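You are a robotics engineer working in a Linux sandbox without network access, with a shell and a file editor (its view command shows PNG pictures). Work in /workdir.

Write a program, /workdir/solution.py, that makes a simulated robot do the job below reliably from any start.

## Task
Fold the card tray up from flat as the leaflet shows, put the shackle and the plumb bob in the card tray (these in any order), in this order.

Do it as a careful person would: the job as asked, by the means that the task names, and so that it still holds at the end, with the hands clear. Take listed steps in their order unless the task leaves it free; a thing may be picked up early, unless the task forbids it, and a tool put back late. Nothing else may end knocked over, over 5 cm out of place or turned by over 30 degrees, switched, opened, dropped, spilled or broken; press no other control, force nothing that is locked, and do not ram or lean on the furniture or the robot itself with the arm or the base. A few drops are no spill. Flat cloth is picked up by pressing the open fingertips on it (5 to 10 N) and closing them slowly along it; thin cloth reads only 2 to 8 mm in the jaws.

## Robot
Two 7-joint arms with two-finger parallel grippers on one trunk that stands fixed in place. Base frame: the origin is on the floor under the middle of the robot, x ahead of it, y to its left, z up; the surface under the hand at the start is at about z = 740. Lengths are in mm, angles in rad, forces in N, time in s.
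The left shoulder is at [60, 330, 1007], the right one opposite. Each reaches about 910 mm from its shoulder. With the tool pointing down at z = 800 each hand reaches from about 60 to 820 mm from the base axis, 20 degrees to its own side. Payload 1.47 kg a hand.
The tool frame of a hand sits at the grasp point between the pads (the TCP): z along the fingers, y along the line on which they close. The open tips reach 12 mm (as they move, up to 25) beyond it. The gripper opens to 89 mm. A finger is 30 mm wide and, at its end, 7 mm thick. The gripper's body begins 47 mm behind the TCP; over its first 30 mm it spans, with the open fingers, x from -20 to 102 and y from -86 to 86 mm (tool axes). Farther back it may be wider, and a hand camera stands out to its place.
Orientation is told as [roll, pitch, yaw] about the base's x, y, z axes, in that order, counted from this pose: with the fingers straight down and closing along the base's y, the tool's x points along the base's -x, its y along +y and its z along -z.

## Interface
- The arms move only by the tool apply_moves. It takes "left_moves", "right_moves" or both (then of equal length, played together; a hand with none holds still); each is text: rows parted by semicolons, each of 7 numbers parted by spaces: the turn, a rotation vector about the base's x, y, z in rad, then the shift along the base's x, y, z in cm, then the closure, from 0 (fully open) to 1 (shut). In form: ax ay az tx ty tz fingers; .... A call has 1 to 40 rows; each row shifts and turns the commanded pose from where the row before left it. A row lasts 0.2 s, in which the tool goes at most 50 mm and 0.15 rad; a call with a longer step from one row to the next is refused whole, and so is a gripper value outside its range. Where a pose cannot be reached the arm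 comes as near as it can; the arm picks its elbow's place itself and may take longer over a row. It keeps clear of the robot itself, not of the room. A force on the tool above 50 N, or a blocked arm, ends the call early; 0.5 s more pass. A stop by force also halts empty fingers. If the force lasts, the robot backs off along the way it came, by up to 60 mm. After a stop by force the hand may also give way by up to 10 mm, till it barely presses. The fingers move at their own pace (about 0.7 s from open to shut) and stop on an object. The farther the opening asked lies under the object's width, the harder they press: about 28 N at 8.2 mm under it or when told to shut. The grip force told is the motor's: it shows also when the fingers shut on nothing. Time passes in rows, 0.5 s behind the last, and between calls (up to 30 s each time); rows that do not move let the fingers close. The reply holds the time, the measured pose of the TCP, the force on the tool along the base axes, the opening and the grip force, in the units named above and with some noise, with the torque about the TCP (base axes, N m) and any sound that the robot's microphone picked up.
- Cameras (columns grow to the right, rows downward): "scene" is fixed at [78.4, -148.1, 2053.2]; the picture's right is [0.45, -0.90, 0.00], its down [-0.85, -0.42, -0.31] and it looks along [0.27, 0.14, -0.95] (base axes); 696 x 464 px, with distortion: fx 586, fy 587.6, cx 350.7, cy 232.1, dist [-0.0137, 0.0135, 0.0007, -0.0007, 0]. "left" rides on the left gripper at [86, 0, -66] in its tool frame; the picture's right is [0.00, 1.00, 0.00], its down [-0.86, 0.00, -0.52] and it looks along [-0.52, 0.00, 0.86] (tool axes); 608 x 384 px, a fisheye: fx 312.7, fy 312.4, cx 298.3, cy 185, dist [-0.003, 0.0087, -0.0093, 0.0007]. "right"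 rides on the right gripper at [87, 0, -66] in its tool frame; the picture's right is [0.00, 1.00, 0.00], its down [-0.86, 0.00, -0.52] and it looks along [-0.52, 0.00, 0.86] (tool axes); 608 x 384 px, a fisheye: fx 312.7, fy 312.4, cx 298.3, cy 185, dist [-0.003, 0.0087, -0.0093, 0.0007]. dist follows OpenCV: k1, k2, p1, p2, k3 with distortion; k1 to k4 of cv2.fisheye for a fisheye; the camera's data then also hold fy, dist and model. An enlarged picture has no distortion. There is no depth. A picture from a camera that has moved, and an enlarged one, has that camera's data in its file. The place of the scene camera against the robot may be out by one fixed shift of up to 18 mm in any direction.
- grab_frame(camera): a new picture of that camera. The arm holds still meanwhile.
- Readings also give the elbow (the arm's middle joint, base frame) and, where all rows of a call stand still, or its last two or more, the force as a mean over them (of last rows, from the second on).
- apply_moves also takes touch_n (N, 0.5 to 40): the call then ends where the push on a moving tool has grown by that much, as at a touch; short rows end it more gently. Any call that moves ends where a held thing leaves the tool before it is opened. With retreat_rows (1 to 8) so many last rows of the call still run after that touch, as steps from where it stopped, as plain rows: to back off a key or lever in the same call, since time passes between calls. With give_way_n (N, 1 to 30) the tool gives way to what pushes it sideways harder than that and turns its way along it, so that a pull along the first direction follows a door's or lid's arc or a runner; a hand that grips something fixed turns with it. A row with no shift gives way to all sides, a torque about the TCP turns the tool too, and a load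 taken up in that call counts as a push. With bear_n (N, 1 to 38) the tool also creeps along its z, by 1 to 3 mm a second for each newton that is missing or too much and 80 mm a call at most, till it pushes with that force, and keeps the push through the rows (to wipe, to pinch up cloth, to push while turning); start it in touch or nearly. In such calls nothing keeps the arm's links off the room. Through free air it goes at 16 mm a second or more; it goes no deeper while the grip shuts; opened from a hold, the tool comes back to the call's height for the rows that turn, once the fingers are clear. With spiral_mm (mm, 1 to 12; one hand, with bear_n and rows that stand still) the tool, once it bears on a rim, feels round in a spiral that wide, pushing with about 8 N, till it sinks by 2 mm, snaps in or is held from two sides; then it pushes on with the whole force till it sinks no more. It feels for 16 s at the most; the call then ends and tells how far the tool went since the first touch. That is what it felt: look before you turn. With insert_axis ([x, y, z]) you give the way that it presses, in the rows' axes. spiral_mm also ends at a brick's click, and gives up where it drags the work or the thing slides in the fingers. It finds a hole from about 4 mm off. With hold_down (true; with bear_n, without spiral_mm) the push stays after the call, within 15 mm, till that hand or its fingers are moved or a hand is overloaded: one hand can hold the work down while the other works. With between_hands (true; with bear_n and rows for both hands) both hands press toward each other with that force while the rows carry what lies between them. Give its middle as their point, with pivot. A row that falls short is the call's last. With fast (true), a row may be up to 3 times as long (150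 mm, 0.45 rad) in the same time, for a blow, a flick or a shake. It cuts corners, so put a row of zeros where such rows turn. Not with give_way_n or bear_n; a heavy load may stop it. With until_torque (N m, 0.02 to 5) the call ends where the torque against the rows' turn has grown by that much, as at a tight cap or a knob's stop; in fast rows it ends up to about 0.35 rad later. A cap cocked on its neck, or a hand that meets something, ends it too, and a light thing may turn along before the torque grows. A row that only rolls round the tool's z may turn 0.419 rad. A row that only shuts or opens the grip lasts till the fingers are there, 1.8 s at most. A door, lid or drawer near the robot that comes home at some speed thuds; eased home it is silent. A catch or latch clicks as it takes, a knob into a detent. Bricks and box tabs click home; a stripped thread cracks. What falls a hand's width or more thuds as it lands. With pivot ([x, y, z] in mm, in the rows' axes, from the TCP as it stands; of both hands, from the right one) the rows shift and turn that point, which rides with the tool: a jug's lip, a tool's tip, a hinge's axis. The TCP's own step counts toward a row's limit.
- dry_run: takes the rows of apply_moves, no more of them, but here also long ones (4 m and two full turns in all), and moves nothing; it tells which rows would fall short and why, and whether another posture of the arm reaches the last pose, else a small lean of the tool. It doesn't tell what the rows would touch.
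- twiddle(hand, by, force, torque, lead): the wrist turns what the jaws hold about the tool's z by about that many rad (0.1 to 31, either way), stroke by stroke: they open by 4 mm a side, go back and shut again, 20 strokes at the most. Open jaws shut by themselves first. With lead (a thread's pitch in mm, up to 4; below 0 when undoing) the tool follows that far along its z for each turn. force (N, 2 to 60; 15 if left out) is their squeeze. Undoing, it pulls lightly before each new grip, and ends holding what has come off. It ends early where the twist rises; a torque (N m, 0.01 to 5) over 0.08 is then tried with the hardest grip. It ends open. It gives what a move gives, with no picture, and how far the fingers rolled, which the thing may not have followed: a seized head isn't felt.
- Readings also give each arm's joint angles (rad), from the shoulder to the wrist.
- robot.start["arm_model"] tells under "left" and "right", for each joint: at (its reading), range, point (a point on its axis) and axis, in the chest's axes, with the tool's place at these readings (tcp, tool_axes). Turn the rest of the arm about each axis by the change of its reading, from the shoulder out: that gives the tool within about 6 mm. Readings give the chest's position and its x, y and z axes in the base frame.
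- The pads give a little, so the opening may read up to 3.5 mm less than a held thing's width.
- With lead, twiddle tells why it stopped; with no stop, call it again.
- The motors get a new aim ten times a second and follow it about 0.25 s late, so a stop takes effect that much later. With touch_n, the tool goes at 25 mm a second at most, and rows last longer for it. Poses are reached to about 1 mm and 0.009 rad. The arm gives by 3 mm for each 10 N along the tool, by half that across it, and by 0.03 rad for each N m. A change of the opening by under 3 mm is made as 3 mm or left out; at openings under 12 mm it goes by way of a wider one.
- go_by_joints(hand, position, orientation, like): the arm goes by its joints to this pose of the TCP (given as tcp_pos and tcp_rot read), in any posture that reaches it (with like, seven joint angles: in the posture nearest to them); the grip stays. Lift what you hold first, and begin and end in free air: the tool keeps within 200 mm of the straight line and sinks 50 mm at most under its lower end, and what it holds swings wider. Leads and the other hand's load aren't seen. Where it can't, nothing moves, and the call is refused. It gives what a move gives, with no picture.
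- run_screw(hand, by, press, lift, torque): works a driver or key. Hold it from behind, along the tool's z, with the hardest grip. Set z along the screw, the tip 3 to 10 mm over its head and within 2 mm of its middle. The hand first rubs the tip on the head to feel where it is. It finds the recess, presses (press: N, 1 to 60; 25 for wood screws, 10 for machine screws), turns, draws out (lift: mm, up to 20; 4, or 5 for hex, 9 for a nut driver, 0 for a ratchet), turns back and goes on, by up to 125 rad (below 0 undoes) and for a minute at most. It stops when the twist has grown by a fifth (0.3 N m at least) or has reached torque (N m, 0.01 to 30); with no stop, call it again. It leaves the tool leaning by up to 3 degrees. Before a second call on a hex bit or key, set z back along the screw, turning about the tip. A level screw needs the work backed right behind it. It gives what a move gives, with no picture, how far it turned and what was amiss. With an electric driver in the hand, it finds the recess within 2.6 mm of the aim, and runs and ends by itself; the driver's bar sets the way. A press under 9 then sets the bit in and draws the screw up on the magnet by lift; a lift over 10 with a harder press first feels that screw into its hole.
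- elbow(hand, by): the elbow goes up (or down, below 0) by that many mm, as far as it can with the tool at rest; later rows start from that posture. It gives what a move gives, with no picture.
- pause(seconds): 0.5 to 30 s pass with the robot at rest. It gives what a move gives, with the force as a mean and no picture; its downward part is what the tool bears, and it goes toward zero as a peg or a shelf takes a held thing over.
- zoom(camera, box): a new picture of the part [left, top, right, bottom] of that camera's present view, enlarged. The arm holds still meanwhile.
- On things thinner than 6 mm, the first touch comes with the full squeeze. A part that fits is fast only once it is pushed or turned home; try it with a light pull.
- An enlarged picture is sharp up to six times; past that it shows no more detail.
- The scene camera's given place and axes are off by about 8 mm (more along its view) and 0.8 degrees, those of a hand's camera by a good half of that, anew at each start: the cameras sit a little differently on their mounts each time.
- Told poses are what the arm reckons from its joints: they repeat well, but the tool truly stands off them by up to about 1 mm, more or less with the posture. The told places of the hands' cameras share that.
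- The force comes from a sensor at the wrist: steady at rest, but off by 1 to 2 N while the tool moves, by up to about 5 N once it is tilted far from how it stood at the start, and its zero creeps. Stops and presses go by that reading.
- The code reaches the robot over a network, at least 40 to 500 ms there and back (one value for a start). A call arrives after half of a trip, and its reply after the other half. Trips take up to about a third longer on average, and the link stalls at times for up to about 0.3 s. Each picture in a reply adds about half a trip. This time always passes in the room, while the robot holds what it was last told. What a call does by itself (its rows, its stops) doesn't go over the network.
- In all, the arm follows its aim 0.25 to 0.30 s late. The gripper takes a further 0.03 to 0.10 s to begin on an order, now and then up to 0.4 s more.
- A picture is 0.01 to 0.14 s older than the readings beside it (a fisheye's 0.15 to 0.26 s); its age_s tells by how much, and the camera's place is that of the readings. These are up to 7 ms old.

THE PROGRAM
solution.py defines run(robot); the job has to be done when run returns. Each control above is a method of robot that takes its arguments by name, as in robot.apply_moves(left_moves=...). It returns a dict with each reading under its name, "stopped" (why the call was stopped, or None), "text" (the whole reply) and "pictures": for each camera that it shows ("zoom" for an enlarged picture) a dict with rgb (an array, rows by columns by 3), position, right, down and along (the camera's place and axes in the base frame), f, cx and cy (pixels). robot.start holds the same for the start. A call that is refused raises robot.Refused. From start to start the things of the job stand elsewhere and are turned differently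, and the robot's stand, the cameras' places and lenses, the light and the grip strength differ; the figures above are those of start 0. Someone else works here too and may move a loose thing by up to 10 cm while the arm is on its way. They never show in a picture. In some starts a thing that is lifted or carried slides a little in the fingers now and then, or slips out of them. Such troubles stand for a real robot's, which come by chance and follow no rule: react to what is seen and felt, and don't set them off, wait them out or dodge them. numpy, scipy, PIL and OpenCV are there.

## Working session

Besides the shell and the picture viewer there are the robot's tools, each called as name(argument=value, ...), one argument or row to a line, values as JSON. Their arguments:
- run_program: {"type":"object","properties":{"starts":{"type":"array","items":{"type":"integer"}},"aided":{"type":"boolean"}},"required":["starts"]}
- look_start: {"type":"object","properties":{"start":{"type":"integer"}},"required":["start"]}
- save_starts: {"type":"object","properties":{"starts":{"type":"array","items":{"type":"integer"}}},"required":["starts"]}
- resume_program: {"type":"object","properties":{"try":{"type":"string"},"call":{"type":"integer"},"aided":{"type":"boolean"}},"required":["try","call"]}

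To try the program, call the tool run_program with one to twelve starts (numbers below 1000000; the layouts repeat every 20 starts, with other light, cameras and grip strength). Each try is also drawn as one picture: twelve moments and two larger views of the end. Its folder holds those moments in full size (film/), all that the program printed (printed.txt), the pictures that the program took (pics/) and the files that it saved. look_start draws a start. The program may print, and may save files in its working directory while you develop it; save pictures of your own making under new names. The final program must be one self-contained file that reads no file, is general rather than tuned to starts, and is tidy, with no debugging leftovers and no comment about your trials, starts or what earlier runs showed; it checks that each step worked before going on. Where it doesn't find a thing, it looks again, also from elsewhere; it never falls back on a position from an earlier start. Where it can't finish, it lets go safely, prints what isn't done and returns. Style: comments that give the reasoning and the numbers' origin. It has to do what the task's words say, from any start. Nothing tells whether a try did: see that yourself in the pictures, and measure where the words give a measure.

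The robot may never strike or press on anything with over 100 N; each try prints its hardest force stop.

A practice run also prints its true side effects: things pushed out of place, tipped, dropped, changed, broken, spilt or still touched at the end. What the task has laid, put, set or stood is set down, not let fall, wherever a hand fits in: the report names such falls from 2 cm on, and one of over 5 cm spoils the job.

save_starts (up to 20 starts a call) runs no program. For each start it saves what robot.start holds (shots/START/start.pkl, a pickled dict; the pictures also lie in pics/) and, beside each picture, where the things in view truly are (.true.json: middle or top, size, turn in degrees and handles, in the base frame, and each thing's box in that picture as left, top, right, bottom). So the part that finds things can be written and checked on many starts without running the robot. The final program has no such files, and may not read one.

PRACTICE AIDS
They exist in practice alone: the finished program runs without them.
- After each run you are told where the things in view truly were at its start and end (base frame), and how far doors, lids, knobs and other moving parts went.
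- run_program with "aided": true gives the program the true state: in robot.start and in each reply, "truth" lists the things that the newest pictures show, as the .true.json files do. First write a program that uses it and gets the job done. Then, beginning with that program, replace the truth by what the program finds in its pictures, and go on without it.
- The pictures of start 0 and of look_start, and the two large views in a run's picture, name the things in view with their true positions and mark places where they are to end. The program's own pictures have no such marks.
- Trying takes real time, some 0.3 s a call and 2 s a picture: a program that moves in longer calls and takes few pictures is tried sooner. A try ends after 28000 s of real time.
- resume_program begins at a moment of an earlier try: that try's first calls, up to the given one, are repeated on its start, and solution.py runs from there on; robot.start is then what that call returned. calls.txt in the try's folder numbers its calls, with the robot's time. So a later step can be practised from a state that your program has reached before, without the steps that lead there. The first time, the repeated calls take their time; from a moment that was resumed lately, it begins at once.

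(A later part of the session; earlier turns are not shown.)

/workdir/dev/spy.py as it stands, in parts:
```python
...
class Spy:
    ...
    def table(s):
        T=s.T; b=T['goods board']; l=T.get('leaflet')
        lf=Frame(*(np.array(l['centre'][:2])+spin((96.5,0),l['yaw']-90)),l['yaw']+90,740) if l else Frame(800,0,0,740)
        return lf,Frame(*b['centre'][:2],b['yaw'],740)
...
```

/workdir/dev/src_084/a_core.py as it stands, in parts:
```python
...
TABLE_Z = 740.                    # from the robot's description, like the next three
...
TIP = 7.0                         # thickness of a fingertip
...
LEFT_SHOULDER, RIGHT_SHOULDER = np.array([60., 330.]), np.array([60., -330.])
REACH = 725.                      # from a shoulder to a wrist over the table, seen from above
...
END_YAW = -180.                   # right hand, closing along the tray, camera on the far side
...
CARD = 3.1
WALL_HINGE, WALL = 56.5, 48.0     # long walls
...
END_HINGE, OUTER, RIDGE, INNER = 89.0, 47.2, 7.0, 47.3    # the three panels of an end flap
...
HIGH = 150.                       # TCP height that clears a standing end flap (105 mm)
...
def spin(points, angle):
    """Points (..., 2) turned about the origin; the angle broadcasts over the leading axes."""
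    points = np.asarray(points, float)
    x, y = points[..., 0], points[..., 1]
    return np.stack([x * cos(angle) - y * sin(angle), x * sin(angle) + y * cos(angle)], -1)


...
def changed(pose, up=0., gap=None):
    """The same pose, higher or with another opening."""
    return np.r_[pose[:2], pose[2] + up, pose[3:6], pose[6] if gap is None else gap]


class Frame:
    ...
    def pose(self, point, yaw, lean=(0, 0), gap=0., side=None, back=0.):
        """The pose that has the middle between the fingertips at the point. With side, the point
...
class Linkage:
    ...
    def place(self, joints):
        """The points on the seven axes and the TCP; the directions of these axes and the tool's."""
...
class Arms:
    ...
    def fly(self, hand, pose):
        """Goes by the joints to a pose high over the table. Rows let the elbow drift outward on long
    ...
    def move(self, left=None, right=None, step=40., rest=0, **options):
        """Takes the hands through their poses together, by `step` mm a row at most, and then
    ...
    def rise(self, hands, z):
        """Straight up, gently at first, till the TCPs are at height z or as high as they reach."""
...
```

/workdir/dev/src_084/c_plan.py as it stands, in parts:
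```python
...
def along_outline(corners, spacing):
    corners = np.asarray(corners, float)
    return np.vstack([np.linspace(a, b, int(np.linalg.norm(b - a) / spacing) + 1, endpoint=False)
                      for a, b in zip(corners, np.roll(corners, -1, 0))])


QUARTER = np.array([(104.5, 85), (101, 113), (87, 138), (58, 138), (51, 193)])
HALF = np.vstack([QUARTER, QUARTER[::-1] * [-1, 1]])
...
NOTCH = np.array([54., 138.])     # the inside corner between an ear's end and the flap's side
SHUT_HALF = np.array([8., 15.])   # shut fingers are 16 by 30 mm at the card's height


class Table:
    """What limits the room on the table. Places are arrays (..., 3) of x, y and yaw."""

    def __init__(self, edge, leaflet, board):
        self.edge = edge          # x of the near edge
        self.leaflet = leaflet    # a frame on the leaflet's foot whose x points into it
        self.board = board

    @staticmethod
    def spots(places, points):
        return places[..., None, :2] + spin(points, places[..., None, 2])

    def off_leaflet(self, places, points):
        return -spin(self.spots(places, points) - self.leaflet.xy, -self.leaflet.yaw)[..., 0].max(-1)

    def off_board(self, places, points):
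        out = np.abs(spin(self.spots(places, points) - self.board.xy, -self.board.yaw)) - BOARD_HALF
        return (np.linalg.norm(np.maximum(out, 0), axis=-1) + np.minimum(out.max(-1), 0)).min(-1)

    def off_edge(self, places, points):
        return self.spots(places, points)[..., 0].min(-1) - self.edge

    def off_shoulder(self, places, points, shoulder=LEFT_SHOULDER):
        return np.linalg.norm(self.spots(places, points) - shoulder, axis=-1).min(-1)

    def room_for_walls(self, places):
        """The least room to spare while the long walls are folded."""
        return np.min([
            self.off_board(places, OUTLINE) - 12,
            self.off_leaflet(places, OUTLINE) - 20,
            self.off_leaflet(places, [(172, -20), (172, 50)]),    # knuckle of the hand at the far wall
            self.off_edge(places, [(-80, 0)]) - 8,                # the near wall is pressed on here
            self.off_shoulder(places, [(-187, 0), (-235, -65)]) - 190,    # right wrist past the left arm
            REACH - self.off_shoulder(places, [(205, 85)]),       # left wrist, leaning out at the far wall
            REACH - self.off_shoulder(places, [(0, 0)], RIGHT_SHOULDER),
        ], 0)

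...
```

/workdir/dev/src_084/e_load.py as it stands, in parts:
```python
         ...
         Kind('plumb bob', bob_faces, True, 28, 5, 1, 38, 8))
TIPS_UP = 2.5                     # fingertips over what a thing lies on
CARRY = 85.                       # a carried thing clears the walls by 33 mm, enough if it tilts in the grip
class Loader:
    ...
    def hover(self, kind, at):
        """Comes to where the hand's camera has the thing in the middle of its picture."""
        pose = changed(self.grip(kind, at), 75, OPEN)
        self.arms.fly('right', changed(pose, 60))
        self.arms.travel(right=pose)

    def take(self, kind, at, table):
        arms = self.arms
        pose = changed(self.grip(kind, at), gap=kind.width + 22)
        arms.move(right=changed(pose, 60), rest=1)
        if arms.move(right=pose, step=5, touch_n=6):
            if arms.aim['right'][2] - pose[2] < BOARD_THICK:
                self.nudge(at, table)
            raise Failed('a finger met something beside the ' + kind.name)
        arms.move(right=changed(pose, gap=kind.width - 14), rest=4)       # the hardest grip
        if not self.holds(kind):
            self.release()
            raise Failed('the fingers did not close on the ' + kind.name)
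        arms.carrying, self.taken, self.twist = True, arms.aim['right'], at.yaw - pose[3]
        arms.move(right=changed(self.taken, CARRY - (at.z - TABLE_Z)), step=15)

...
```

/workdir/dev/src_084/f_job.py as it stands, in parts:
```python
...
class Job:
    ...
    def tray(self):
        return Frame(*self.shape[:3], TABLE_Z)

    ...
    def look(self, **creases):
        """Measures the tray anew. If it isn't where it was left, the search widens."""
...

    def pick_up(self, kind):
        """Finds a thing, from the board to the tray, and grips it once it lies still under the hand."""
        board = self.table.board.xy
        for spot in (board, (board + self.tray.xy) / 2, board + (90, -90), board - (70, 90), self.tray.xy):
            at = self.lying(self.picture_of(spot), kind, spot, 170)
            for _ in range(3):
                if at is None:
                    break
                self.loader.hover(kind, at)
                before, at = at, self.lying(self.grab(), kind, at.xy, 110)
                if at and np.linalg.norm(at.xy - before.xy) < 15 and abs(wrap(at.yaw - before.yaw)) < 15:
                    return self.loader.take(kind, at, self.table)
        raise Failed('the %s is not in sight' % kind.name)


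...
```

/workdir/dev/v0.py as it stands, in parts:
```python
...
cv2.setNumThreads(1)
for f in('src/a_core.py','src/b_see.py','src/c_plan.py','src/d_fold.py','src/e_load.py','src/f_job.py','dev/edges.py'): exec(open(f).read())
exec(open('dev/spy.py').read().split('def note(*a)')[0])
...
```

run_program(
  starts=[260,262,265,266,267,268,270],
)

```text
start 260: the program ran to its end; ended at 1147 s after 567 calls; force stops 1, the hardest at 50 N; side effects: none; picture: runs/092_start260/film.png
truly, at the start (base frame, mm): card tray middle [467.0, 109.0, 741.0], turned 45.0 degrees; shackle middle [475.0, -165.0, 759.0], turned -52.0 degrees; card tray inside top [464.0, 112.0, 743.0], turned 45.0 degrees; plumb bob middle [388.0, -231.0, 761.0], turned 28.0 degrees; goods board middle [432.0, -198.0, 744.0], turned -52.0 degrees; card tray back wall middle [410.0, 166.0, 741.0], turned to -0.0 degrees (shut 90.0, open 0.0); card tray right back ear middle [489.0, 242.0, 741.0], turned to -0.0 degrees (shut 90.0, open 0.0); card tray left inner wall middle [349.0, -9.0, 741.0], turned to -0.0 degrees (shut 90.0, open 0.0); card tray right outer wall middle [547.0, 189.0, 741.0], turned to 0.0 degrees (shut 90.0, open 0.0); card tray left back ear middle [334.0, 88.0, 741.0], turned to 0.0 degrees (shut 90.0, open 0.0); card tray front wall middle [524.0, 52.0, 741.0], turned to -0.0 degrees (shut 90.0, open 0.0); card tray left outer wall middle [388.0, 30.0, 741.0], turned to 0.0 degrees (shut 90.0, open 0.0); card tray left front ear middle [446.0, -24.0, 741.0], turned to -0.0 degrees (shut 90.0, open 0.0); card tray right wall top middle [566.0, 208.0, 741.0], turned to -0.0 degrees (shut 90.0, open 0.0); card tray left wall top middle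 [368.0, 10.0, 741.0], turned to -0.0 degrees (shut 90.0, open 0.0); card tray right front ear middle [601.0, 130.0, 741.0], turned to -0.0 degrees (shut 90.0, open 0.0)
truly, at the end (base frame, mm): card tray middle [437.0, 162.0, 741.0], turned -92.0 degrees; shackle middle [437.0, 134.0, 752.0], turned -89.0 degrees; card tray inside top [441.0, 162.0, 743.0], turned -92.0 degrees; plumb bob middle [389.0, 58.0, 752.0], turned 3.0 degrees; card tray right wall top middle [434.0, 77.0, 789.0], turned to 91.5 degrees (shut 90.0, open 0.0); card tray right back ear middle [467.0, 76.0, 764.0], turned to 89.5 degrees (shut 90.0, open 0.0); card tray right outer wall middle [434.0, 74.0, 766.0], turned to 89.4 degrees (shut 90.0, open 0.0); card tray right inner wall middle [435.0, 81.0, 766.0], turned to 87.6 degrees (shut 90.0, open 0.0); card tray right front ear middle [402.0, 78.0, 764.0], turned to 89.5 degrees (shut 90.0, open 0.0); card tray back wall middle [493.0, 161.0, 766.0], turned to 89.4 degrees (shut 90.0, open 0.0); card tray front wall middle [380.0, 164.0, 766.0], turned to 89.4 degrees (shut 90.0, open 0.0); card tray left wall top middle [439.0, 248.0, 789.0], turned to 90.8 degrees (shut 90.0, open 0.0); card tray left inner wall middle [439.0, 244.0, 766.0], turned to 88.3 degrees (shut 90.0, open 0.0); card tray left back ear middle [471.0, 247.0, 764.0], turned to 89.5 degrees (shut 90.0, open 0.0); card tray left outer wall middle [439.0, 251.0, 766.0], turned to 89.4 degrees (shut 90.0, open 0.0); card tray left front ear middle [407.0, 248.0, 764.0], turned to 89.5 degrees (shut 90.0, open 0.0)
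truly, parts that move: card tray back wall turns from 90 (shut) to 0 (open) degrees: -0 at the start, -0 to 160.2 on the way, 89.4 at the end; card tray right back ear turns from 90 (shut) to 0 (open) degrees: -0 at the start, -77.5 to 154.9 on the way, 89.5 at the end; card tray left inner wall turns from 90 (shut) to 0 (open) degrees: -0 at the start, -0 to 109.9 on the way, 88.3 at the end; card tray right outer wall turns from 90 (shut) to 0 (open) degrees: 0 at the start, -0.1 to 91.4 on the way, 89.4 at the end; card tray left back ear turns from 90 (shut) to 0 (open) degrees: 0 at the start, -77.5 to 158.1 on the way, 89.5 at the end; card tray front wall turns from 90 (shut) to 0 (open) degrees: -0 at the start, -0.2 to 160 on the way, 89.4 at the end; card tray left outer wall turns from 90 (shut) to 0 (open) degrees: 0 at the start, -0.1 to 91.3 on the way, 89.4 at the end; card tray left front ear turns from 90 (shut) to 0 (open) degrees: -0 at the start, -76.3 to 157.4 on the way, 89.5 at the end
Broken off: stopped in row 3 (left hand): the force on the tool passed its limit at 50 N (the readings are from after the stop); the commanded pose is now the measured one
Broken off: stopped in row 11 (right hand): the held thing left the tool; the commanded pose is now the measured one
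Broken off: a finger met something beside the plumb bob
Broken off: a finger met something beside the plumb bob
Broken off: a finger met something beside the plumb bob
Broken off: a finger met something beside the plumb bob
Broken off: a finger met something beside the plumb bob
Broken off: a finger met something beside the plumb bob
Not done: the plumb bob is not in the tray (a thing could not be put in).

start 262: the program ran to its end; ended at 938 s after 423 calls; force stops 0; side effects: none; picture: runs/092_start262/film.png
truly, at the start (base frame, mm): card tray middle [471.0, 99.0, 741.0], turned 80.0 degrees; shackle middle [415.0, -228.0, 759.0], turned -38.0 degrees; card tray inside top [467.0, 99.0, 743.0], turned 80.0 degrees; plumb bob middle [348.0, -315.0, 761.0], turned 42.0 degrees; goods board middle [382.0, -271.0, 744.0], turned -38.0 degrees; card tray left inner wall middle [441.0, -65.0, 741.0], turned to -0.0 degrees (shut 90.0, open 0.0); card tray back wall middle [391.0, 113.0, 741.0], turned to -0.0 degrees (shut 90.0, open 0.0); card tray left back ear middle [373.0, 5.0, 741.0], turned to 0.0 degrees (shut 90.0, open 0.0); card tray left wall top middle [446.0, -39.0, 741.0], turned to -0.0 degrees (shut 90.0, open 0.0); card tray right back ear middle [413.0, 221.0, 741.0], turned to -0.0 degrees (shut 90.0, open 0.0); card tray left outer wall middle [451.0, -12.0, 741.0], turned to 0.0 degrees (shut 90.0, open 0.0); card tray right outer wall middle [491.0, 209.0, 741.0], turned to 0.0 degrees (shut 90.0, open 0.0); card tray left front ear middle [529.0, -23.0, 741.0], turned to -0.0 degrees (shut 90.0, open 0.0); card tray front wall middle [550.0, 84.0, 741.0], turned to -0.0 degrees (shut 90.0, open 0.0); card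 tray right wall top middle [496.0, 236.0, 741.0], turned to -0.0 degrees (shut 90.0, open 0.0); card tray right inner wall middle [501.0, 263.0, 741.0], turned to -0.0 degrees (shut 90.0, open 0.0)
truly, at the end (base frame, mm): card tray middle [427.0, 162.0, 741.0], turned -85.0 degrees; shackle middle [430.0, 138.0, 752.0], turned -85.0 degrees; card tray inside top [431.0, 163.0, 743.0], turned -85.0 degrees; plumb bob middle [422.0, 202.0, 755.0], turned 5.0 degrees; card tray right wall top middle [433.0, 78.0, 789.0], turned to 91.7 degrees (shut 90.0, open 0.0); card tray right outer wall middle [434.0, 74.0, 766.0], turned to 89.4 degrees (shut 90.0, open 0.0); card tray right back ear middle [466.0, 80.0, 764.0], turned to 89.5 degrees (shut 90.0, open 0.0); card tray right inner wall middle [433.0, 81.0, 766.0], turned to 87.5 degrees (shut 90.0, open 0.0); card tray right front ear middle [401.0, 75.0, 764.0], turned to 89.5 degrees (shut 90.0, open 0.0); card tray back wall middle [483.0, 167.0, 766.0], turned to 89.4 degrees (shut 90.0, open 0.0); card tray front wall middle [370.0, 158.0, 766.0], turned to 89.4 degrees (shut 90.0, open 0.0); card tray left wall top middle [420.0, 247.0, 789.0], turned to 90.8 degrees (shut 90.0, open 0.0); card tray left inner wall middle [420.0, 244.0, 766.0], turned to 88.4 degrees (shut 90.0, open 0.0); card tray left back ear middle [452.0, 250.0, 764.0], turned to 89.5 degrees (shut 90.0, open 0.0); card tray left outer wall middle [419.0, 251.0, 766.0], turned to 89.4 degrees (shut 90.0, open 0.0); card tray left front ear middle [388.0, 245.0, 764.0], turned to 89.5 degrees (shut 90.0, open 0.0)
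truly, parts that move: card tray left inner wall turns from 90 (shut) to 0 (open) degrees: -0 at the start, -0 to 110.2 on the way, 88.4 at the end; card tray back wall turns from 90 (shut) to 0 (open) degrees: -0 at the start, -0 to 160 on the way, 89.4 at the end; card tray left back ear turns from 90 (shut) to 0 (open) degrees: 0 at the start, -76.7 to 159.5 on the way, 89.5 at the end; card tray left wall top turns from 90 (shut) to 0 (open) degrees: -0 at the start, -0 to 98.4 on the way, 90.8 at the end; card tray right back ear turns from 90 (shut) to 0 (open) degrees: -0 at the start, -76.7 to 156.1 on the way, 89.5 at the end; card tray left outer wall turns from 90 (shut) to 0 (open) degrees: 0 at the start, -0.1 to 91.3 on the way, 89.4 at the end; card tray right outer wall turns from 90 (shut) to 0 (open) degrees: 0 at the start, -0.1 to 91.1 on the way, 89.4 at the end; card tray left front ear turns from 90 (shut) to 0 (open) degrees: -0 at the start, -76.5 to 157 on the way, 89.5 at the end

start 265: the program ran to its end; ended at 881 s after 436 calls; force stops 0; side effects: none; picture: runs/092_start265/film.png
truly, at the start (base frame, mm): card tray middle [394.0, 151.0, 741.0], turned 176.0 degrees; shackle middle [430.0, -142.0, 759.0], turned -87.0 degrees; card tray inside top [393.0, 147.0, 743.0], turned 176.0 degrees; plumb bob middle [321.0, -148.0, 761.0], turned -7.0 degrees; goods board middle [376.0, -145.0, 744.0], turned -87.0 degrees; card tray left back ear middle [497.0, 64.0, 741.0], turned to 0.0 degrees (shut 90.0, open 0.0); card tray back wall middle [388.0, 71.0, 741.0], turned to -0.0 degrees (shut 90.0, open 0.0); card tray front wall middle [399.0, 232.0, 741.0], turned to -0.0 degrees (shut 90.0, open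 0.0); card tray left front ear middle [508.0, 222.0, 741.0], turned to -0.0 degrees (shut 90.0, open 0.0); card tray left outer wall middle [506.0, 143.0, 741.0], turned to 0.0 degrees (shut 90.0, open 0.0); card tray right front ear middle [290.0, 238.0, 741.0], turned to -0.0 degrees (shut 90.0, open 0.0); card tray left wall top middle [533.0, 141.0, 741.0], turned to -0.0 degrees (shut 90.0, open 0.0); card tray right outer wall middle [281.0, 159.0, 741.0], turned to -0.0 degrees (shut 90.0, open 0.0); card tray right back ear middle [279.0, 80.0, 741.0], turned to -0.0 degrees (shut 90.0, open 0.0); card tray left inner wall middle [560.0, 139.0, 741.0], turned to -0.0 degrees (shut 90.0, open 0.0); card tray right wall top middle [254.0, 161.0, 741.0], turned to -0.0 degrees (shut 90.0, open 0.0)
truly, at the end (base frame, mm): card tray middle [440.0, 159.0, 741.0], turned 94.0 degrees; shackle middle [440.0, 133.0, 752.0], turned -85.0 degrees; card tray inside top [436.0, 158.0, 743.0], turned 94.0 degrees; plumb bob middle [437.0, 195.0, 755.0], turned 4.0 degrees; card tray left wall top middle [447.0, 74.0, 789.0], turned to 92.4 degrees (shut 90.0, open 0.0); card tray left outer wall middle [447.0, 70.0, 766.0], turned to 89.4 degrees (shut 90.0, open 0.0); card tray left front ear middle [479.0, 76.0, 764.0], turned to 89.5 degrees (shut 90.0, open 0.0); card tray left inner wall middle [447.0, 77.0, 766.0], turned to 86.8 degrees (shut 90.0, open 0.0); card tray left back ear middle [415.0, 71.0, 764.0], turned to 89.5 degrees (shut 90.0, open 0.0); card tray front wall middle [497.0, 163.0, 766.0], turned to 89.4 degrees (shut 90.0, open 0.0); card tray back wall middle [384.0, 154.0, 766.0], turned to 89.4 degrees (shut 90.0, open 0.0); card tray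 right wall top middle [434.0, 244.0, 789.0], turned to 91.0 degrees (shut 90.0, open 0.0); card tray right inner wall middle [434.0, 240.0, 766.0], turned to 88.1 degrees (shut 90.0, open 0.0); card tray right front ear middle [466.0, 246.0, 764.0], turned to 89.5 degrees (shut 90.0, open 0.0); card tray right outer wall middle [433.0, 247.0, 766.0], turned to 89.4 degrees (shut 90.0, open 0.0); card tray right back ear middle [402.0, 241.0, 764.0], turned to 89.5 degrees (shut 90.0, open 0.0)
truly, parts that move: card tray left back ear turns from 90 (shut) to 0 (open) degrees: 0 at the start, -76.4 to 157.5 on the way, 89.5 at the end; card tray back wall turns from 90 (shut) to 0 (open) degrees: -0 at the start, -0 to 160 on the way, 89.4 at the end; card tray front wall turns from 90 (shut) to 0 (open) degrees: -0 at the start, -0 to 160.1 on the way, 89.4 at the end; card tray left front ear turns from 90 (shut) to 0 (open) degrees: -0 at the start, -77 to 155.1 on the way, 89.5 at the end; card tray left outer wall turns from 90 (shut) to 0 (open) degrees: 0 at the start, -0.1 to 90.9 on the way, 89.4 at the end; card tray right front ear turns from 90 (shut) to 0 (open) degrees: -0 at the start, -77 to 158.7 on the way, 89.5 at the end; card tray left wall top turns from 90 (shut) to 0 (open) degrees: -0 at the start, -0.1 to 98.5 on the way, 92.4 at the end; card tray right outer wall turns from 90 (shut) to 0 (open) degrees: -0 at the start, -0.1 to 91.3 on the way, 89.4 at the end

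start 266: the program ran to its end; ended at 780 s after 413 calls; force stops 0; side effects: none; picture: runs/092_start266/film.png
truly, at the start (base frame, mm): card tray middle [354.0, -24.0, 741.0], turned -109.0 degrees; shackle middle [364.0, -342.0, 759.0], turned 132.0 degrees; card tray inside top [358.0, -26.0, 743.0], turned -109.0 degrees; plumb bob middle [444.0, -268.0, 761.0], turned -148.0 degrees; card tray back wall middle [431.0, -50.0, 741.0], turned to -0.0 degrees (shut 90.0, open 0.0); card tray left back ear middle [464.0, 54.0, 741.0], turned to 0.0 degrees (shut 90.0, open 0.0); card tray left outer wall middle [390.0, 82.0, 741.0], turned to 0.0 degrees (shut 90.0, open 0.0); leaflet middle [691.0, 62.0, 873.0], turned -105.0 degrees; card tray left wall top middle [399.0, 108.0, 741.0], turned to -0.0 degrees (shut 90.0, open 0.0); card tray right back ear middle [395.0, -153.0, 741.0], turned to -0.0 degrees (shut 90.0, open 0.0); card tray left inner wall middle [407.0, 134.0, 741.0], turned to -0.0 degrees (shut 90.0, open 0.0); card tray right outer wall middle [318.0, -131.0, 741.0], turned to 0.0 degrees (shut 90.0, open 0.0); card tray front wall middle [278.0, 1.0, 741.0], turned to -0.0 degrees (shut 90.0, open 0.0); card tray left front ear middle [314.0, 104.0, 741.0], turned to -0.0 degrees (shut 90.0, open 0.0); goods board middle [404.0, -305.0, 744.0], turned 132.0 degrees; card tray right wall top middle [310.0, -157.0, 741.0], turned to -0.0 degrees (shut 90.0, open 0.0)
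truly, at the end (base frame, mm): card tray middle [397.0, 178.0, 741.0], turned 89.0 degrees; shackle middle [402.0, 205.0, 752.0], turned 89.0 degrees; card tray inside top [393.0, 178.0, 743.0], turned 89.0 degrees; plumb bob middle [402.0, 138.0, 755.0], turned 179.0 degrees; card tray left wall top middle [396.0, 92.0, 789.0], turned to 92.4 degrees (shut 90.0, open 0.0); card tray left front ear middle [428.0, 92.0, 764.0], turned to 89.5 degrees (shut 90.0, open 0.0); card tray left outer wall middle [396.0, 89.0, 766.0], turned to 89.4 degrees (shut 90.0, open 0.0); card tray left inner wall middle [396.0, 96.0, 766.0], turned to 86.7 degrees (shut 90.0, open 0.0); card tray left back ear middle [364.0, 93.0, 764.0], turned to 89.5 degrees (shut 90.0, open 0.0); card tray front wall middle [454.0, 177.0, 766.0], turned to 89.4 degrees (shut 90.0, open 0.0); card tray back wall middle [341.0, 178.0, 766.0], turned to 89.4 degrees (shut 90.0, open 0.0); card tray right wall top middle [399.0, 263.0, 789.0], turned to 90.8 degrees (shut 90.0, open 0.0); card tray right inner wall middle [398.0, 259.0, 766.0], turned to 88.3 degrees (shut 90.0, open 0.0); card tray right front ear middle [431.0, 262.0, 764.0], turned to 89.5 degrees (shut 90.0, open 0.0); card tray right outer wall middle [399.0, 266.0, 766.0], turned to 89.4 degrees (shut 90.0, open 0.0); card tray right back ear middle [366.0, 263.0, 764.0], turned to 89.5 degrees (shut 90.0, open 0.0)
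truly, parts that move: card tray back wall turns from 90 (shut) to 0 (open) degrees: -0 at the start, -0.3 to 159.8 on the way, 89.4 at the end; card tray left back ear turns from 90 (shut) to 0 (open) degrees: 0 at the start, -75.7 to 156.2 on the way, 89.5 at the end; card tray left outer wall turns from 90 (shut) to 0 (open) degrees: 0 at the start, -0.1 to 90.9 on the way, 89.4 at the end; card tray left wall top turns from 90 (shut) to 0 (open) degrees: -0 at the start, -0 to 98.6 on the way, 92.4 at the end; card tray right back ear turns from 90 (shut) to 0 (open) degrees: -0 at the start, -75.7 to 157 on the way, 89.5 at the end; card tray left inner wall turns from 90 (shut) to 0 (open) degrees: -0 at the start, -0 to 103.6 on the way, 86.7 at the end; card tray right outer wall turns from 90 (shut) to 0 (open) degrees: 0 at the start, -0.1 to 91 on the way, 89.4 at the end; card tray front wall turns from 90 (shut) to 0 (open) degrees: -0 at the start, -0 to 160.1 on the way, 89.4 at the end

start 267: the program ran to its end; ended at 997 s after 419 calls; force stops 0; side effects: none; picture: runs/092_start267/film.png
truly, at the start (base frame, mm): card tray middle [437.0, 122.0, 741.0], turned 173.0 degrees; shackle middle [511.0, -230.0, 759.0], turned -51.0 degrees; card tray inside top [436.0, 118.0, 743.0], turned 173.0 degrees; plumb bob middle [427.0, -299.0, 761.0], turned 29.0 degrees; card tray front wall middle [447.0, 202.0, 741.0], turned to -0.0 degrees (shut 90.0, open 0.0); card tray back wall middle [426.0, 42.0, 741.0], turned to -0.0 degrees (shut 90.0, open 0.0); card tray left outer wall middle [548.0, 108.0, 741.0], turned to 0.0 degrees (shut 90.0, open 0.0); card tray right outer wall middle [325.0, 136.0, 741.0], turned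 to -0.0 degrees (shut 90.0, open 0.0); card tray left front ear middle [555.0, 187.0, 741.0], turned to -0.0 degrees (shut 90.0, open 0.0); card tray right front ear middle [338.0, 214.0, 741.0], turned to -0.0 degrees (shut 90.0, open 0.0); card tray left wall top middle [575.0, 104.0, 741.0], turned to -0.0 degrees (shut 90.0, open 0.0); card tray right wall top middle [298.0, 140.0, 741.0], turned to -0.0 degrees (shut 90.0, open 0.0); card tray left back ear middle [535.0, 29.0, 741.0], turned to 0.0 degrees (shut 90.0, open 0.0); card tray right back ear middle [318.0, 57.0, 741.0], turned to -0.0 degrees (shut 90.0, open 0.0); card tray left inner wall middle [602.0, 101.0, 741.0], turned to -0.0 degrees (shut 90.0, open 0.0); card tray right inner wall middle [271.0, 143.0, 741.0], turned to -0.0 degrees (shut 90.0, open 0.0)
truly, at the end (base frame, mm): card tray middle [442.0, 148.0, 741.0], turned -86.0 degrees; shackle middle [445.0, 125.0, 752.0], turned -86.0 degrees; card tray inside top [446.0, 149.0, 743.0], turned -86.0 degrees; plumb bob middle [442.0, 187.0, 755.0], turned 4.0 degrees; card tray right wall top middle [448.0, 63.0, 789.0], turned to 92.4 degrees (shut 90.0, open 0.0); card tray right back ear middle [480.0, 66.0, 764.0], turned to 89.5 degrees (shut 90.0, open 0.0); card tray right outer wall middle [448.0, 60.0, 766.0], turned to 89.4 degrees (shut 90.0, open 0.0); card tray right inner wall middle [447.0, 67.0, 766.0], turned to 86.8 degrees (shut 90.0, open 0.0); card tray right front ear middle [415.0, 61.0, 764.0], turned to 89.5 degrees (shut 90.0, open 0.0); card tray back wall middle [498.0, 152.0, 766.0], turned to 89.4 degrees (shut 90.0, open 0.0); card tray front wall middle [385.0, 144.0, 766.0], turned to 89.4 degrees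 (shut 90.0, open 0.0); card tray left wall top middle [436.0, 233.0, 789.0], turned to 90.3 degrees (shut 90.0, open 0.0); card tray left inner wall middle [436.0, 230.0, 766.0], turned to 88.8 degrees (shut 90.0, open 0.0); card tray left back ear middle [468.0, 235.0, 764.0], turned to 89.5 degrees (shut 90.0, open 0.0); card tray left outer wall middle [436.0, 237.0, 766.0], turned to 89.4 degrees (shut 90.0, open 0.0); card tray left front ear middle [404.0, 231.0, 764.0], turned to 89.5 degrees (shut 90.0, open 0.0)
truly, parts that move: card tray front wall turns from 90 (shut) to 0 (open) degrees: -0 at the start, -0 to 159.9 on the way, 89.4 at the end; card tray back wall turns from 90 (shut) to 0 (open) degrees: -0 at the start, -0 to 160.1 on the way, 89.4 at the end; card tray left outer wall turns from 90 (shut) to 0 (open) degrees: 0 at the start, -0.1 to 91.3 on the way, 89.4 at the end; card tray right outer wall turns from 90 (shut) to 0 (open) degrees: -0 at the start, -0.1 to 91.2 on the way, 89.4 at the end; card tray left front ear turns from 90 (shut) to 0 (open) degrees: -0 at the start, -76.3 to 158.1 on the way, 89.5 at the end; card tray right front ear turns from 90 (shut) to 0 (open) degrees: -0 at the start, -76.3 to 157.9 on the way, 89.5 at the end; card tray left wall top turns from 90 (shut) to 0 (open) degrees: -0 at the start, -0 to 99.1 on the way, 90.3 at the end; card tray right wall top turns from 90 (shut) to 0 (open) degrees: -0 at the start, -0 to 98.2 on the way, 92.4 at the end

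start 268: the program ran to its end; ended at 858 s after 438 calls; force stops 0; side effects: none; picture: runs/092_start268/film.png
truly, at the start (base frame, mm): card tray middle [447.0, 186.0, 741.0], turned 109.0 degrees; shackle middle [417.0, -259.0, 759.0], turned 132.0 degrees; card tray inside top [444.0, 185.0, 743.0], turned 109.0 degrees; plumb bob middle [498.0, -186.0, 761.0], turned -148.0 degrees; card tray front wall middle [523.0, 213.0, 741.0], turned to -0.0 degrees (shut 90.0, open 0.0); card tray left front ear middle [558.0, 109.0, 741.0], turned to -0.0 degrees (shut 90.0, open 0.0); leaflet middle [731.0, 170.0, 873.0], turned -70.0 degrees; card tray right front ear middle [486.0, 316.0, 741.0], turned to -0.0 degrees (shut 90.0, open 0.0); card tray left outer wall middle [485.0, 80.0, 741.0], turned to 0.0 degrees (shut 90.0, open 0.0); card tray right outer wall middle [410.0, 292.0, 741.0], turned to 0.0 degrees (shut 90.0, open 0.0); card tray left wall top middle [494.0, 54.0, 741.0], turned to -0.0 degrees (shut 90.0, open 0.0); card tray back wall middle [371.0, 159.0, 741.0], turned to -0.0 degrees (shut 90.0, open 0.0); card tray right wall top middle [401.0, 318.0, 741.0], turned to -0.0 degrees (shut 90.0, open 0.0); card tray left inner wall middle [503.0, 29.0, 741.0], turned to -0.0 degrees (shut 90.0, open 0.0); card tray left back ear middle [409.0, 57.0, 741.0], turned to 0.0 degrees (shut 90.0, open 0.0); card tray right inner wall middle [392.0, 343.0, 741.0], turned to -0.0 degrees (shut 90.0, open 0.0)
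truly, at the end (base frame, mm): card tray middle [441.0, 149.0, 741.0], turned -86.0 degrees; shackle middle [443.0, 175.0, 752.0], turned 94.0 degrees; card tray inside top [444.0, 149.0, 743.0], turned -86.0 degrees; plumb bob middle [448.0, 114.0, 755.0], turned -176.0 degrees; card tray right wall top middle [446.0, 64.0, 789.0], turned to 92.4 degrees (shut 90.0, open 0.0); card tray right back ear middle [478.0, 66.0, 764.0], turned to 89.5 degrees (shut 90.0, open 0.0); card tray right outer wall middle [446.0, 60.0, 766.0], turned to 89.4 degrees (shut 90.0, open 0.0); card tray right inner wall middle [446.0, 67.0, 766.0], turned to 86.7 degrees (shut 90.0, open 0.0); card tray right front ear middle [414.0, 62.0, 764.0], turned to 89.5 degrees (shut 90.0, open 0.0); card tray back wall middle [497.0, 152.0, 766.0], turned to 89.4 degrees (shut 90.0, open 0.0); card tray front wall middle [384.0, 145.0, 766.0], turned to 89.4 degrees (shut 90.0, open 0.0); card tray left wall top middle [435.0, 234.0, 789.0], turned to 90.8 degrees (shut 90.0, open 0.0); card tray left inner wall middle [435.0, 230.0, 766.0], turned to 88.3 degrees (shut 90.0, open 0.0); card tray left back ear middle [467.0, 236.0, 764.0], turned to 89.5 degrees (shut 90.0, open 0.0); card tray left outer wall middle [435.0, 237.0, 766.0], turned to 89.4 degrees (shut 90.0, open 0.0); card tray left front ear middle [403.0, 232.0, 764.0], turned to 89.5 degrees (shut 90.0, open 0.0)
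truly, parts that move: card tray front wall turns from 90 (shut) to 0 (open) degrees: -0 at the start, -0.1 to 159.6 on the way, 89.4 at the end; card tray left front ear turns from 90 (shut) to 0 (open) degrees: -0 at the start, -75.2 to 158.1 on the way, 89.5 at the end; card tray right front ear turns from 90 (shut) to 0 (open) degrees: -0 at the start, -75.2 to 156.2 on the way, 89.5 at the end; card tray left outer wall turns from 90 (shut) to 0 (open) degrees: 0 at the start, -0.1 to 91.3 on the way, 89.4 at the end; card tray right outer wall turns from 90 (shut) to 0 (open) degrees: 0 at the start, -0.1 to 90.8 on the way, 89.4 at the end; card tray left wall top turns from 90 (shut) to 0 (open) degrees: -0 at the start, -0 to 98.3 on the way, 90.8 at the end; card tray back wall turns from 90 (shut) to 0 (open) degrees: -0 at the start, -0 to 160.2 on the way, 89.4 at the end; card tray right wall top turns from 90 (shut) to 0 (open) degrees: -0 at the start, -0 to 98.6 on the way, 92.4 at the end

start 270: the program ran to its end; ended at 793 s after 417 calls; force stops 0; side effects: none; picture: runs/092_start270/film.png
truly, at the start (base frame, mm): card tray middle [529.0, 156.0, 741.0], turned 93.0 degrees; shackle middle [453.0, -224.0, 759.0], turned -125.0 degrees; card tray inside top [525.0, 156.0, 743.0], turned 93.0 degrees; plumb bob middle [364.0, -161.0, 761.0], turned -45.0 degrees; goods board middle [409.0, -193.0, 744.0], turned -125.0 degrees; card tray left inner wall middle [538.0, -10.0, 741.0], turned to -0.0 degrees (shut 90.0, open 0.0); card tray right back ear middle [444.0, 261.0, 741.0], turned to -0.0 degrees (shut 90.0, open 0.0); card tray left back ear middle [456.0, 43.0, 741.0], turned to 0.0 degrees (shut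 90.0, open 0.0); card tray left wall top middle [536.0, 16.0, 741.0], turned to -0.0 degrees (shut 90.0, open 0.0); card tray back wall middle [448.0, 152.0, 741.0], turned to -0.0 degrees (shut 90.0, open 0.0); card tray left outer wall middle [535.0, 44.0, 741.0], turned to 0.0 degrees (shut 90.0, open 0.0); card tray right outer wall middle [523.0, 268.0, 741.0], turned to 0.0 degrees (shut 90.0, open 0.0); card tray right wall top middle [522.0, 296.0, 741.0], turned to -0.0 degrees (shut 90.0, open 0.0); card tray right inner wall middle [520.0, 323.0, 741.0], turned to -0.0 degrees (shut 90.0, open 0.0); card tray left front ear middle [614.0, 51.0, 741.0], turned to -0.0 degrees (shut 90.0, open 0.0); card tray right front ear middle [602.0, 270.0, 741.0], turned to -0.0 degrees (shut 90.0, open 0.0)
truly, at the end (base frame, mm): card tray middle [440.0, 148.0, 741.0], turned -86.0 degrees; shackle middle [442.0, 123.0, 752.0], turned -86.0 degrees; card tray inside top [444.0, 149.0, 743.0], turned -86.0 degrees; plumb bob middle [443.0, 188.0, 755.0], turned -176.0 degrees; card tray right wall top middle [446.0, 63.0, 789.0], turned to 92.4 degrees (shut 90.0, open 0.0); card tray right back ear middle [479.0, 66.0, 764.0], turned to 89.5 degrees (shut 90.0, open 0.0); card tray right outer wall middle [447.0, 60.0, 766.0], turned to 89.4 degrees (shut 90.0, open 0.0); card tray right inner wall middle [446.0, 67.0, 766.0], turned to 86.7 degrees (shut 90.0, open 0.0); card tray right front ear middle [414.0, 61.0, 764.0], turned to 89.5 degrees (shut 90.0, open 0.0); card tray back wall middle [497.0, 152.0, 766.0], turned to 89.4 degrees (shut 90.0, open 0.0); card tray front wall middle [384.0, 144.0, 766.0], turned to 89.4 degrees (shut 90.0, open 0.0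); card tray left wall top middle [434.0, 233.0, 789.0], turned to 89.8 degrees (shut 90.0, open 0.0); card tray left inner wall middle [435.0, 230.0, 766.0], turned to 89.3 degrees (shut 90.0, open 0.0); card tray left back ear middle [466.0, 236.0, 764.0], turned to 89.5 degrees (shut 90.0, open 0.0); card tray left outer wall middle [434.0, 237.0, 766.0], turned to 89.4 degrees (shut 90.0, open 0.0); card tray left front ear middle [402.0, 231.0, 764.0], turned to 89.5 degrees (shut 90.0, open 0.0)
truly, parts that move: card tray left inner wall turns from 90 (shut) to 0 (open) degrees: -0 at the start, -0 to 109.9 on the way, 89.3 at the end; card tray right back ear turns from 90 (shut) to 0 (open) degrees: -0 at the start, -76.9 to 155.8 on the way, 89.5 at the end; card tray left back ear turns from 90 (shut) to 0 (open) degrees: 0 at the start, -76.9 to 160.7 on the way, 89.5 at the end; card tray left wall top turns from 90 (shut) to 0 (open) degrees: -0 at the start, -0 to 98.4 on the way, 89.8 at the end; card tray back wall turns from 90 (shut) to 0 (open) degrees: -0 at the start, -0 to 160.2 on the way, 89.4 at the end; card tray left outer wall turns from 90 (shut) to 0 (open) degrees: 0 at the start, -0.1 to 91.2 on the way, 89.4 at the end; card tray right outer wall turns from 90 (shut) to 0 (open) degrees: 0 at the start, -0.1 to 90.8 on the way, 89.4 at the end; card tray right wall top turns from 90 (shut) to 0 (open) degrees: -0 at the start, -0 to 98.8 on the way, 92.4 at the end
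```

```bash
cd /workdir && tail -175 runs/092_start260/calls.txt | awk '{printf "%s:%s%s ", $1,$2, ($4=="grab_frame"?"G":($4=="go_by_joints"?"J":""))}' | cut -c1-1500; ls runs/092_start260/pics | tail -70 | grep png | tr '\n' ' '
```

```text
393:851.6J 394:852.9 395:853.2G 396:857.4J 397:858.8 398:859.2G 399:862.4J 400:863.7 401:865.4 402:865.8G 403:868.2 404:871.5 405:873.8 406:875.8 407:880.2 408:880.5G 409:883.0 410:888.4 411:890.2 412:892.5 413:894.1 414:895.7J 415:897.0 416:897.4G 417:899.2J 418:900.5 419:900.8G 420:905.3J 421:906.6 422:907.0G 423:909.8J 424:911.2 425:912.8 426:913.1G 427:915.2 428:918.5 429:920.7 430:922.7 431:925.6 432:927.5 433:928.9 434:930.8 435:932.7J 436:934.1 437:934.4G 438:936.2J 439:937.5 440:937.8G 441:942.5J 442:943.8 443:944.1G 444:948.0J 445:949.3 446:949.6G 447:952.8J 448:954.0 449:956.5 450:956.9G 451:959.2 452:961.1 453:963.2 454:964.6 455:966.3 456:967.9J 457:969.3 458:969.5G 459:971.3J 460:972.6 461:973.0G 462:977.4J 463:978.7 464:979.0G 465:982.2J 466:983.5 467:983.7G 468:986.8J 469:988.1 470:989.8 471:990.0G 472:992.3 473:994.2 474:996.3 475:997.8 476:999.4 477:1001.1J 478:1002.4 479:1002.7G 480:1004.4J 481:1005.8 482:1006.1G 483:1010.9J 484:1012.2 485:1012.5G 486:1016.1J 487:1017.4 488:1017.8G 489:1020.9J 490:1022.2 491:1023.8 492:1024.2G 493:1026.5 494:1028.5 495:1030.5 496:1032.0 497:1033.7 498:1035.3J 499:1036.7 500:1037.1G 501:1038.9J 502:1040.2 503:1040.5G 504:1044.9J 505:1046.3 506:1046.6G 507:1050.0J 508:1051.4 509:1051.8G 510:1054.9J 511:1056.2 512:1057.8 513:1058.2G 514:1060.4 515:1062.4 516:1064.4 517:1066.0 518:1067.7 519:1069.2J 520:1070.5 521:1070.9G 522:1072.7J 523:1074.1 524:1074.4G 525:1078.8J 526:1080.2 527:1080.5G 528:1083.6J 529:1084.8 530:1085.2G 531
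471_right.png 474_right.png 478_right.png 489_right.png 492_right.png 495_right.png 499_right.png 503_right.png 511_right.png 514_right.png 517_right.png 520_right.png 524_right.png 533_right.png 536_right.png 539_right.png 542_right.png 546_right.png 554_right.png 557_right.png 560_right.png 563_right.png 568_right.png 576_right.png 579_right.png 582_right.png 585_right.png 589_right.png 597_right.png 600_right.png 604_right.png 607_right.png 611_right.png 619_right.png 622_right.png 
```

View /workdir/runs/092_start260/film.png

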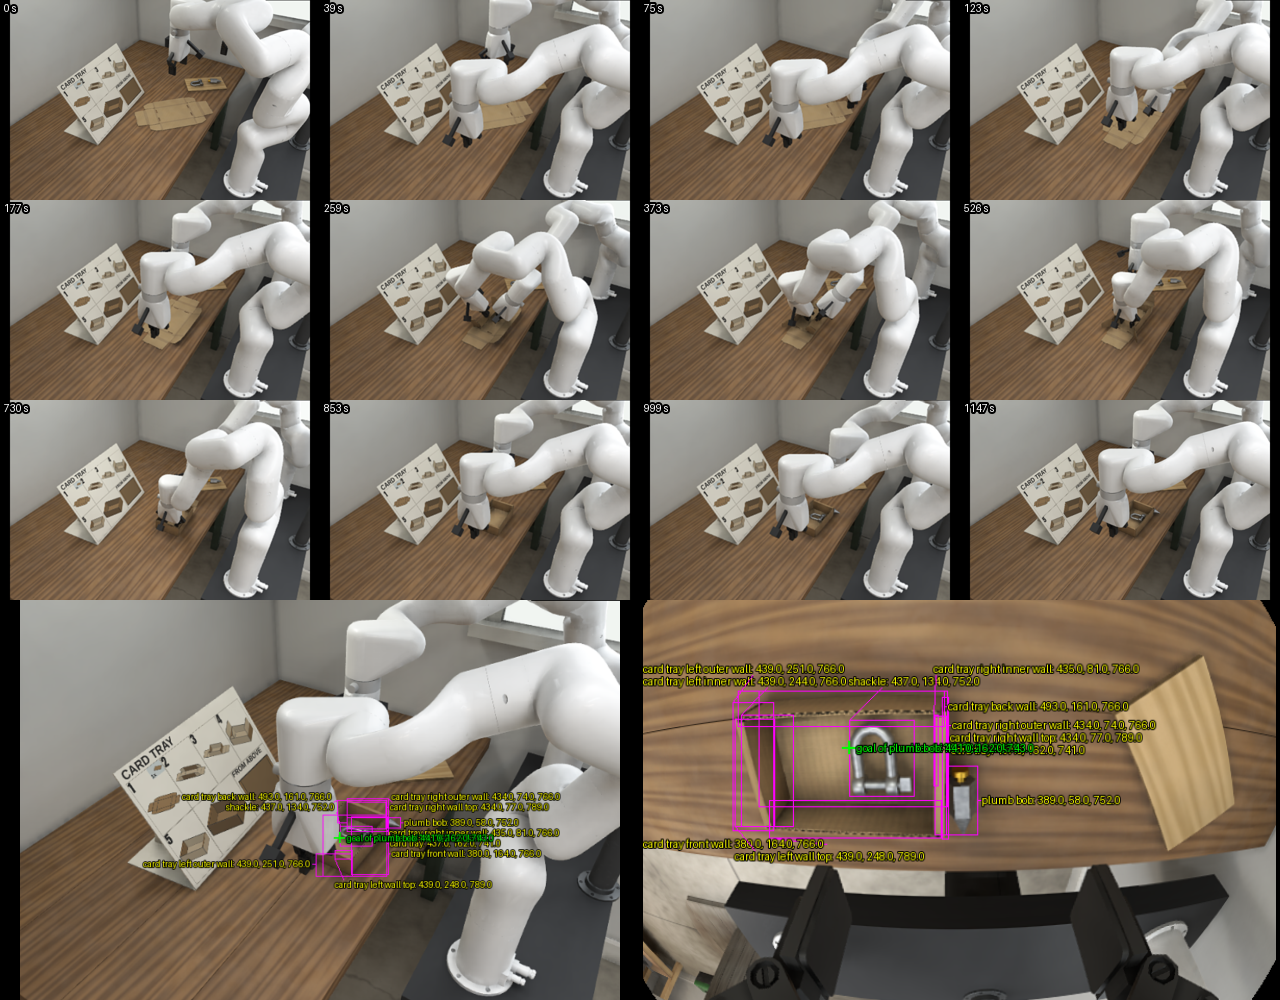

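```bash
cd /workdir && cp -r src dev/src_087 && python3 - <<'E'
def sub(f,old,new):
    s=open(f).read(); assert s.count(old)==1,(f,old,s.count(old)); open(f,'w').write(s.replace(old,new))
sub('src/c_plan.py',"""SHUT_HALF = np.array([8., 15.])   # shut fingers are 16 by 30 mm at the card's height
""","""SHUT_HALF = np.array([8., 15.])   # shut fingers are 16 by 30 mm at the card's height
TRAY_HALF = np.array([WALL_HINGE, END_HINGE]) + CARD / 2      # of the finished tray
""")
sub('src/c_plan.py',"""QUARTER = np.array(""","""def rectangle(half):
    return along_outline(np.multiply(half, [(1, 1), (1, -1), (-1, -1), (-1, 1)]), 15)


QUARTER = np.array(""")
s=open('src/c_plan.py').read().rstrip('\n')
s+='''

    def way_clear(self, place, spots):
        """The shortest shift of the finished tray, along or across itself, that leaves the spots
        free. It is 0 if they are free already, or if they lie round a point inside the tray."""
        spots = spin(spots - place[:2], -place[2])
        shifts = np.array([way * by for by in range(0, 121, 10) for way in np.r_[np.eye(2), -np.eye(2)]])
        free = (np.abs(spots - shifts[:, None]) - TRAY_HALF).max(-1).min(-1)
        if free[0] > 0 or (np.abs(spots.mean(0)) < TRAY_HALF).all():
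            return shifts[0]
        places, outline = place + np.c_[spin(shifts, place[2]), 0 * free], rectangle(TRAY_HALF)
        room = [free - 15, -shifts @ spots.mean(0),               # never toward the spots
                self.off_board(places, outline) - 5, self.off_leaflet(places, outline) - 50,
                self.off_edge(places, [(0, 0)]) - 45,
                REACH - END_HINGE / 2 - self.off_shoulder(places, [(0, 0)], RIGHT_SHOULDER)]
        return shifts[(np.linalg.norm(shifts, axis=1) + (np.minimum(room, 0) ** 2).sum(0)).argmin()]
'''
open('src/c_plan.py','w').write(s)
sub('src/e_load.py',"""    def take(self, kind, at, table):
""",'''    @staticmethod
    def room(kind, at):
        """The outline of what the hand takes up below the top of the tray's walls while it grips:
        on each side 11 mm of play, the tip, and 21 mm for the slope of the finger's back."""
        return at.xy + spin(rectangle((20, kind.width / 2 + 11 + TIP + 21)), at.yaw)

    def draw_tray(self, tray, shift):
        """A shut finger draws the tray along by the inside of its leading wall, so that it follows
        straight. The tip stays 5 mm over what lies in it, and meets the wall 15 mm from its middle."""
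        def finger(past_wall):
            return tray.pose((*way * (TRAY_INSIDE - 15 + past_wall), CARD + 24 + 5), END_YAW)

        way, distance = np.sign(shift), np.abs(shift).max()
        self.arms.fly('right', changed(finger(-12), 110))
        self.arms.move(right=finger(-12), step=6, touch_n=5)
        self.arms.move(right=self.arms.aim['right'] + finger(distance) - finger(-12), step=6, touch_n=10)
        self.arms.move(right=self.arms.aim['right'] + finger(-8) - finger(0), step=6)
        self.arms.rise(['right'], TABLE_Z + HIGH)

    def take(self, kind, at, table):
''')
sub('src/e_load.py',"""TIPS_UP = 2.5 ""","""TRAY_INSIDE = np.array([55., 79.])
TIPS_UP = 2.5 """)
sub('src/f_job.py',"""                if at is None:
                    break
                self.loader.hover(kind, at)
""","""                if at is None:
                    break
                self.make_room(kind, at)
                self.loader.hover(kind, at)
""")
sub('src/f_job.py',"""    def pick_up(self, kind):
""",'''    def make_room(self, kind, at):
        """A thing that has slipped may lie too near the tray for a finger to go between."""
        shift = self.table.way_clear(self.shape[:3], self.loader.room(kind, at))
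        if shift.any():
            self.loader.draw_tray(self.tray, shift)
            self.shape[:2] += spin(shift, self.shape[2])
            self.look()

    def pick_up(self, kind):
''')
E
python3 dev/mkstate2.py 087_start252 >/dev/null; sed -n '432,441p' runs/092_start260/calls.txt
```

```text
432 927.5 s apply_moves
433 928.9 s apply_moves
434 930.8 s apply_moves
435 932.7 s go_by_joints
436 934.1 s pause
437 934.4 s grab_frame
438 936.2 s go_by_joints
439 937.5 s pause
440 937.8 s grab_frame
441 942.5 s go_by_joints
```

save_starts(
  starts=[260],
)

```text
shots/260: start.pkl, pics/000_scene.true.json, pics/000_right.true.json, pics/000_left.true.json
```

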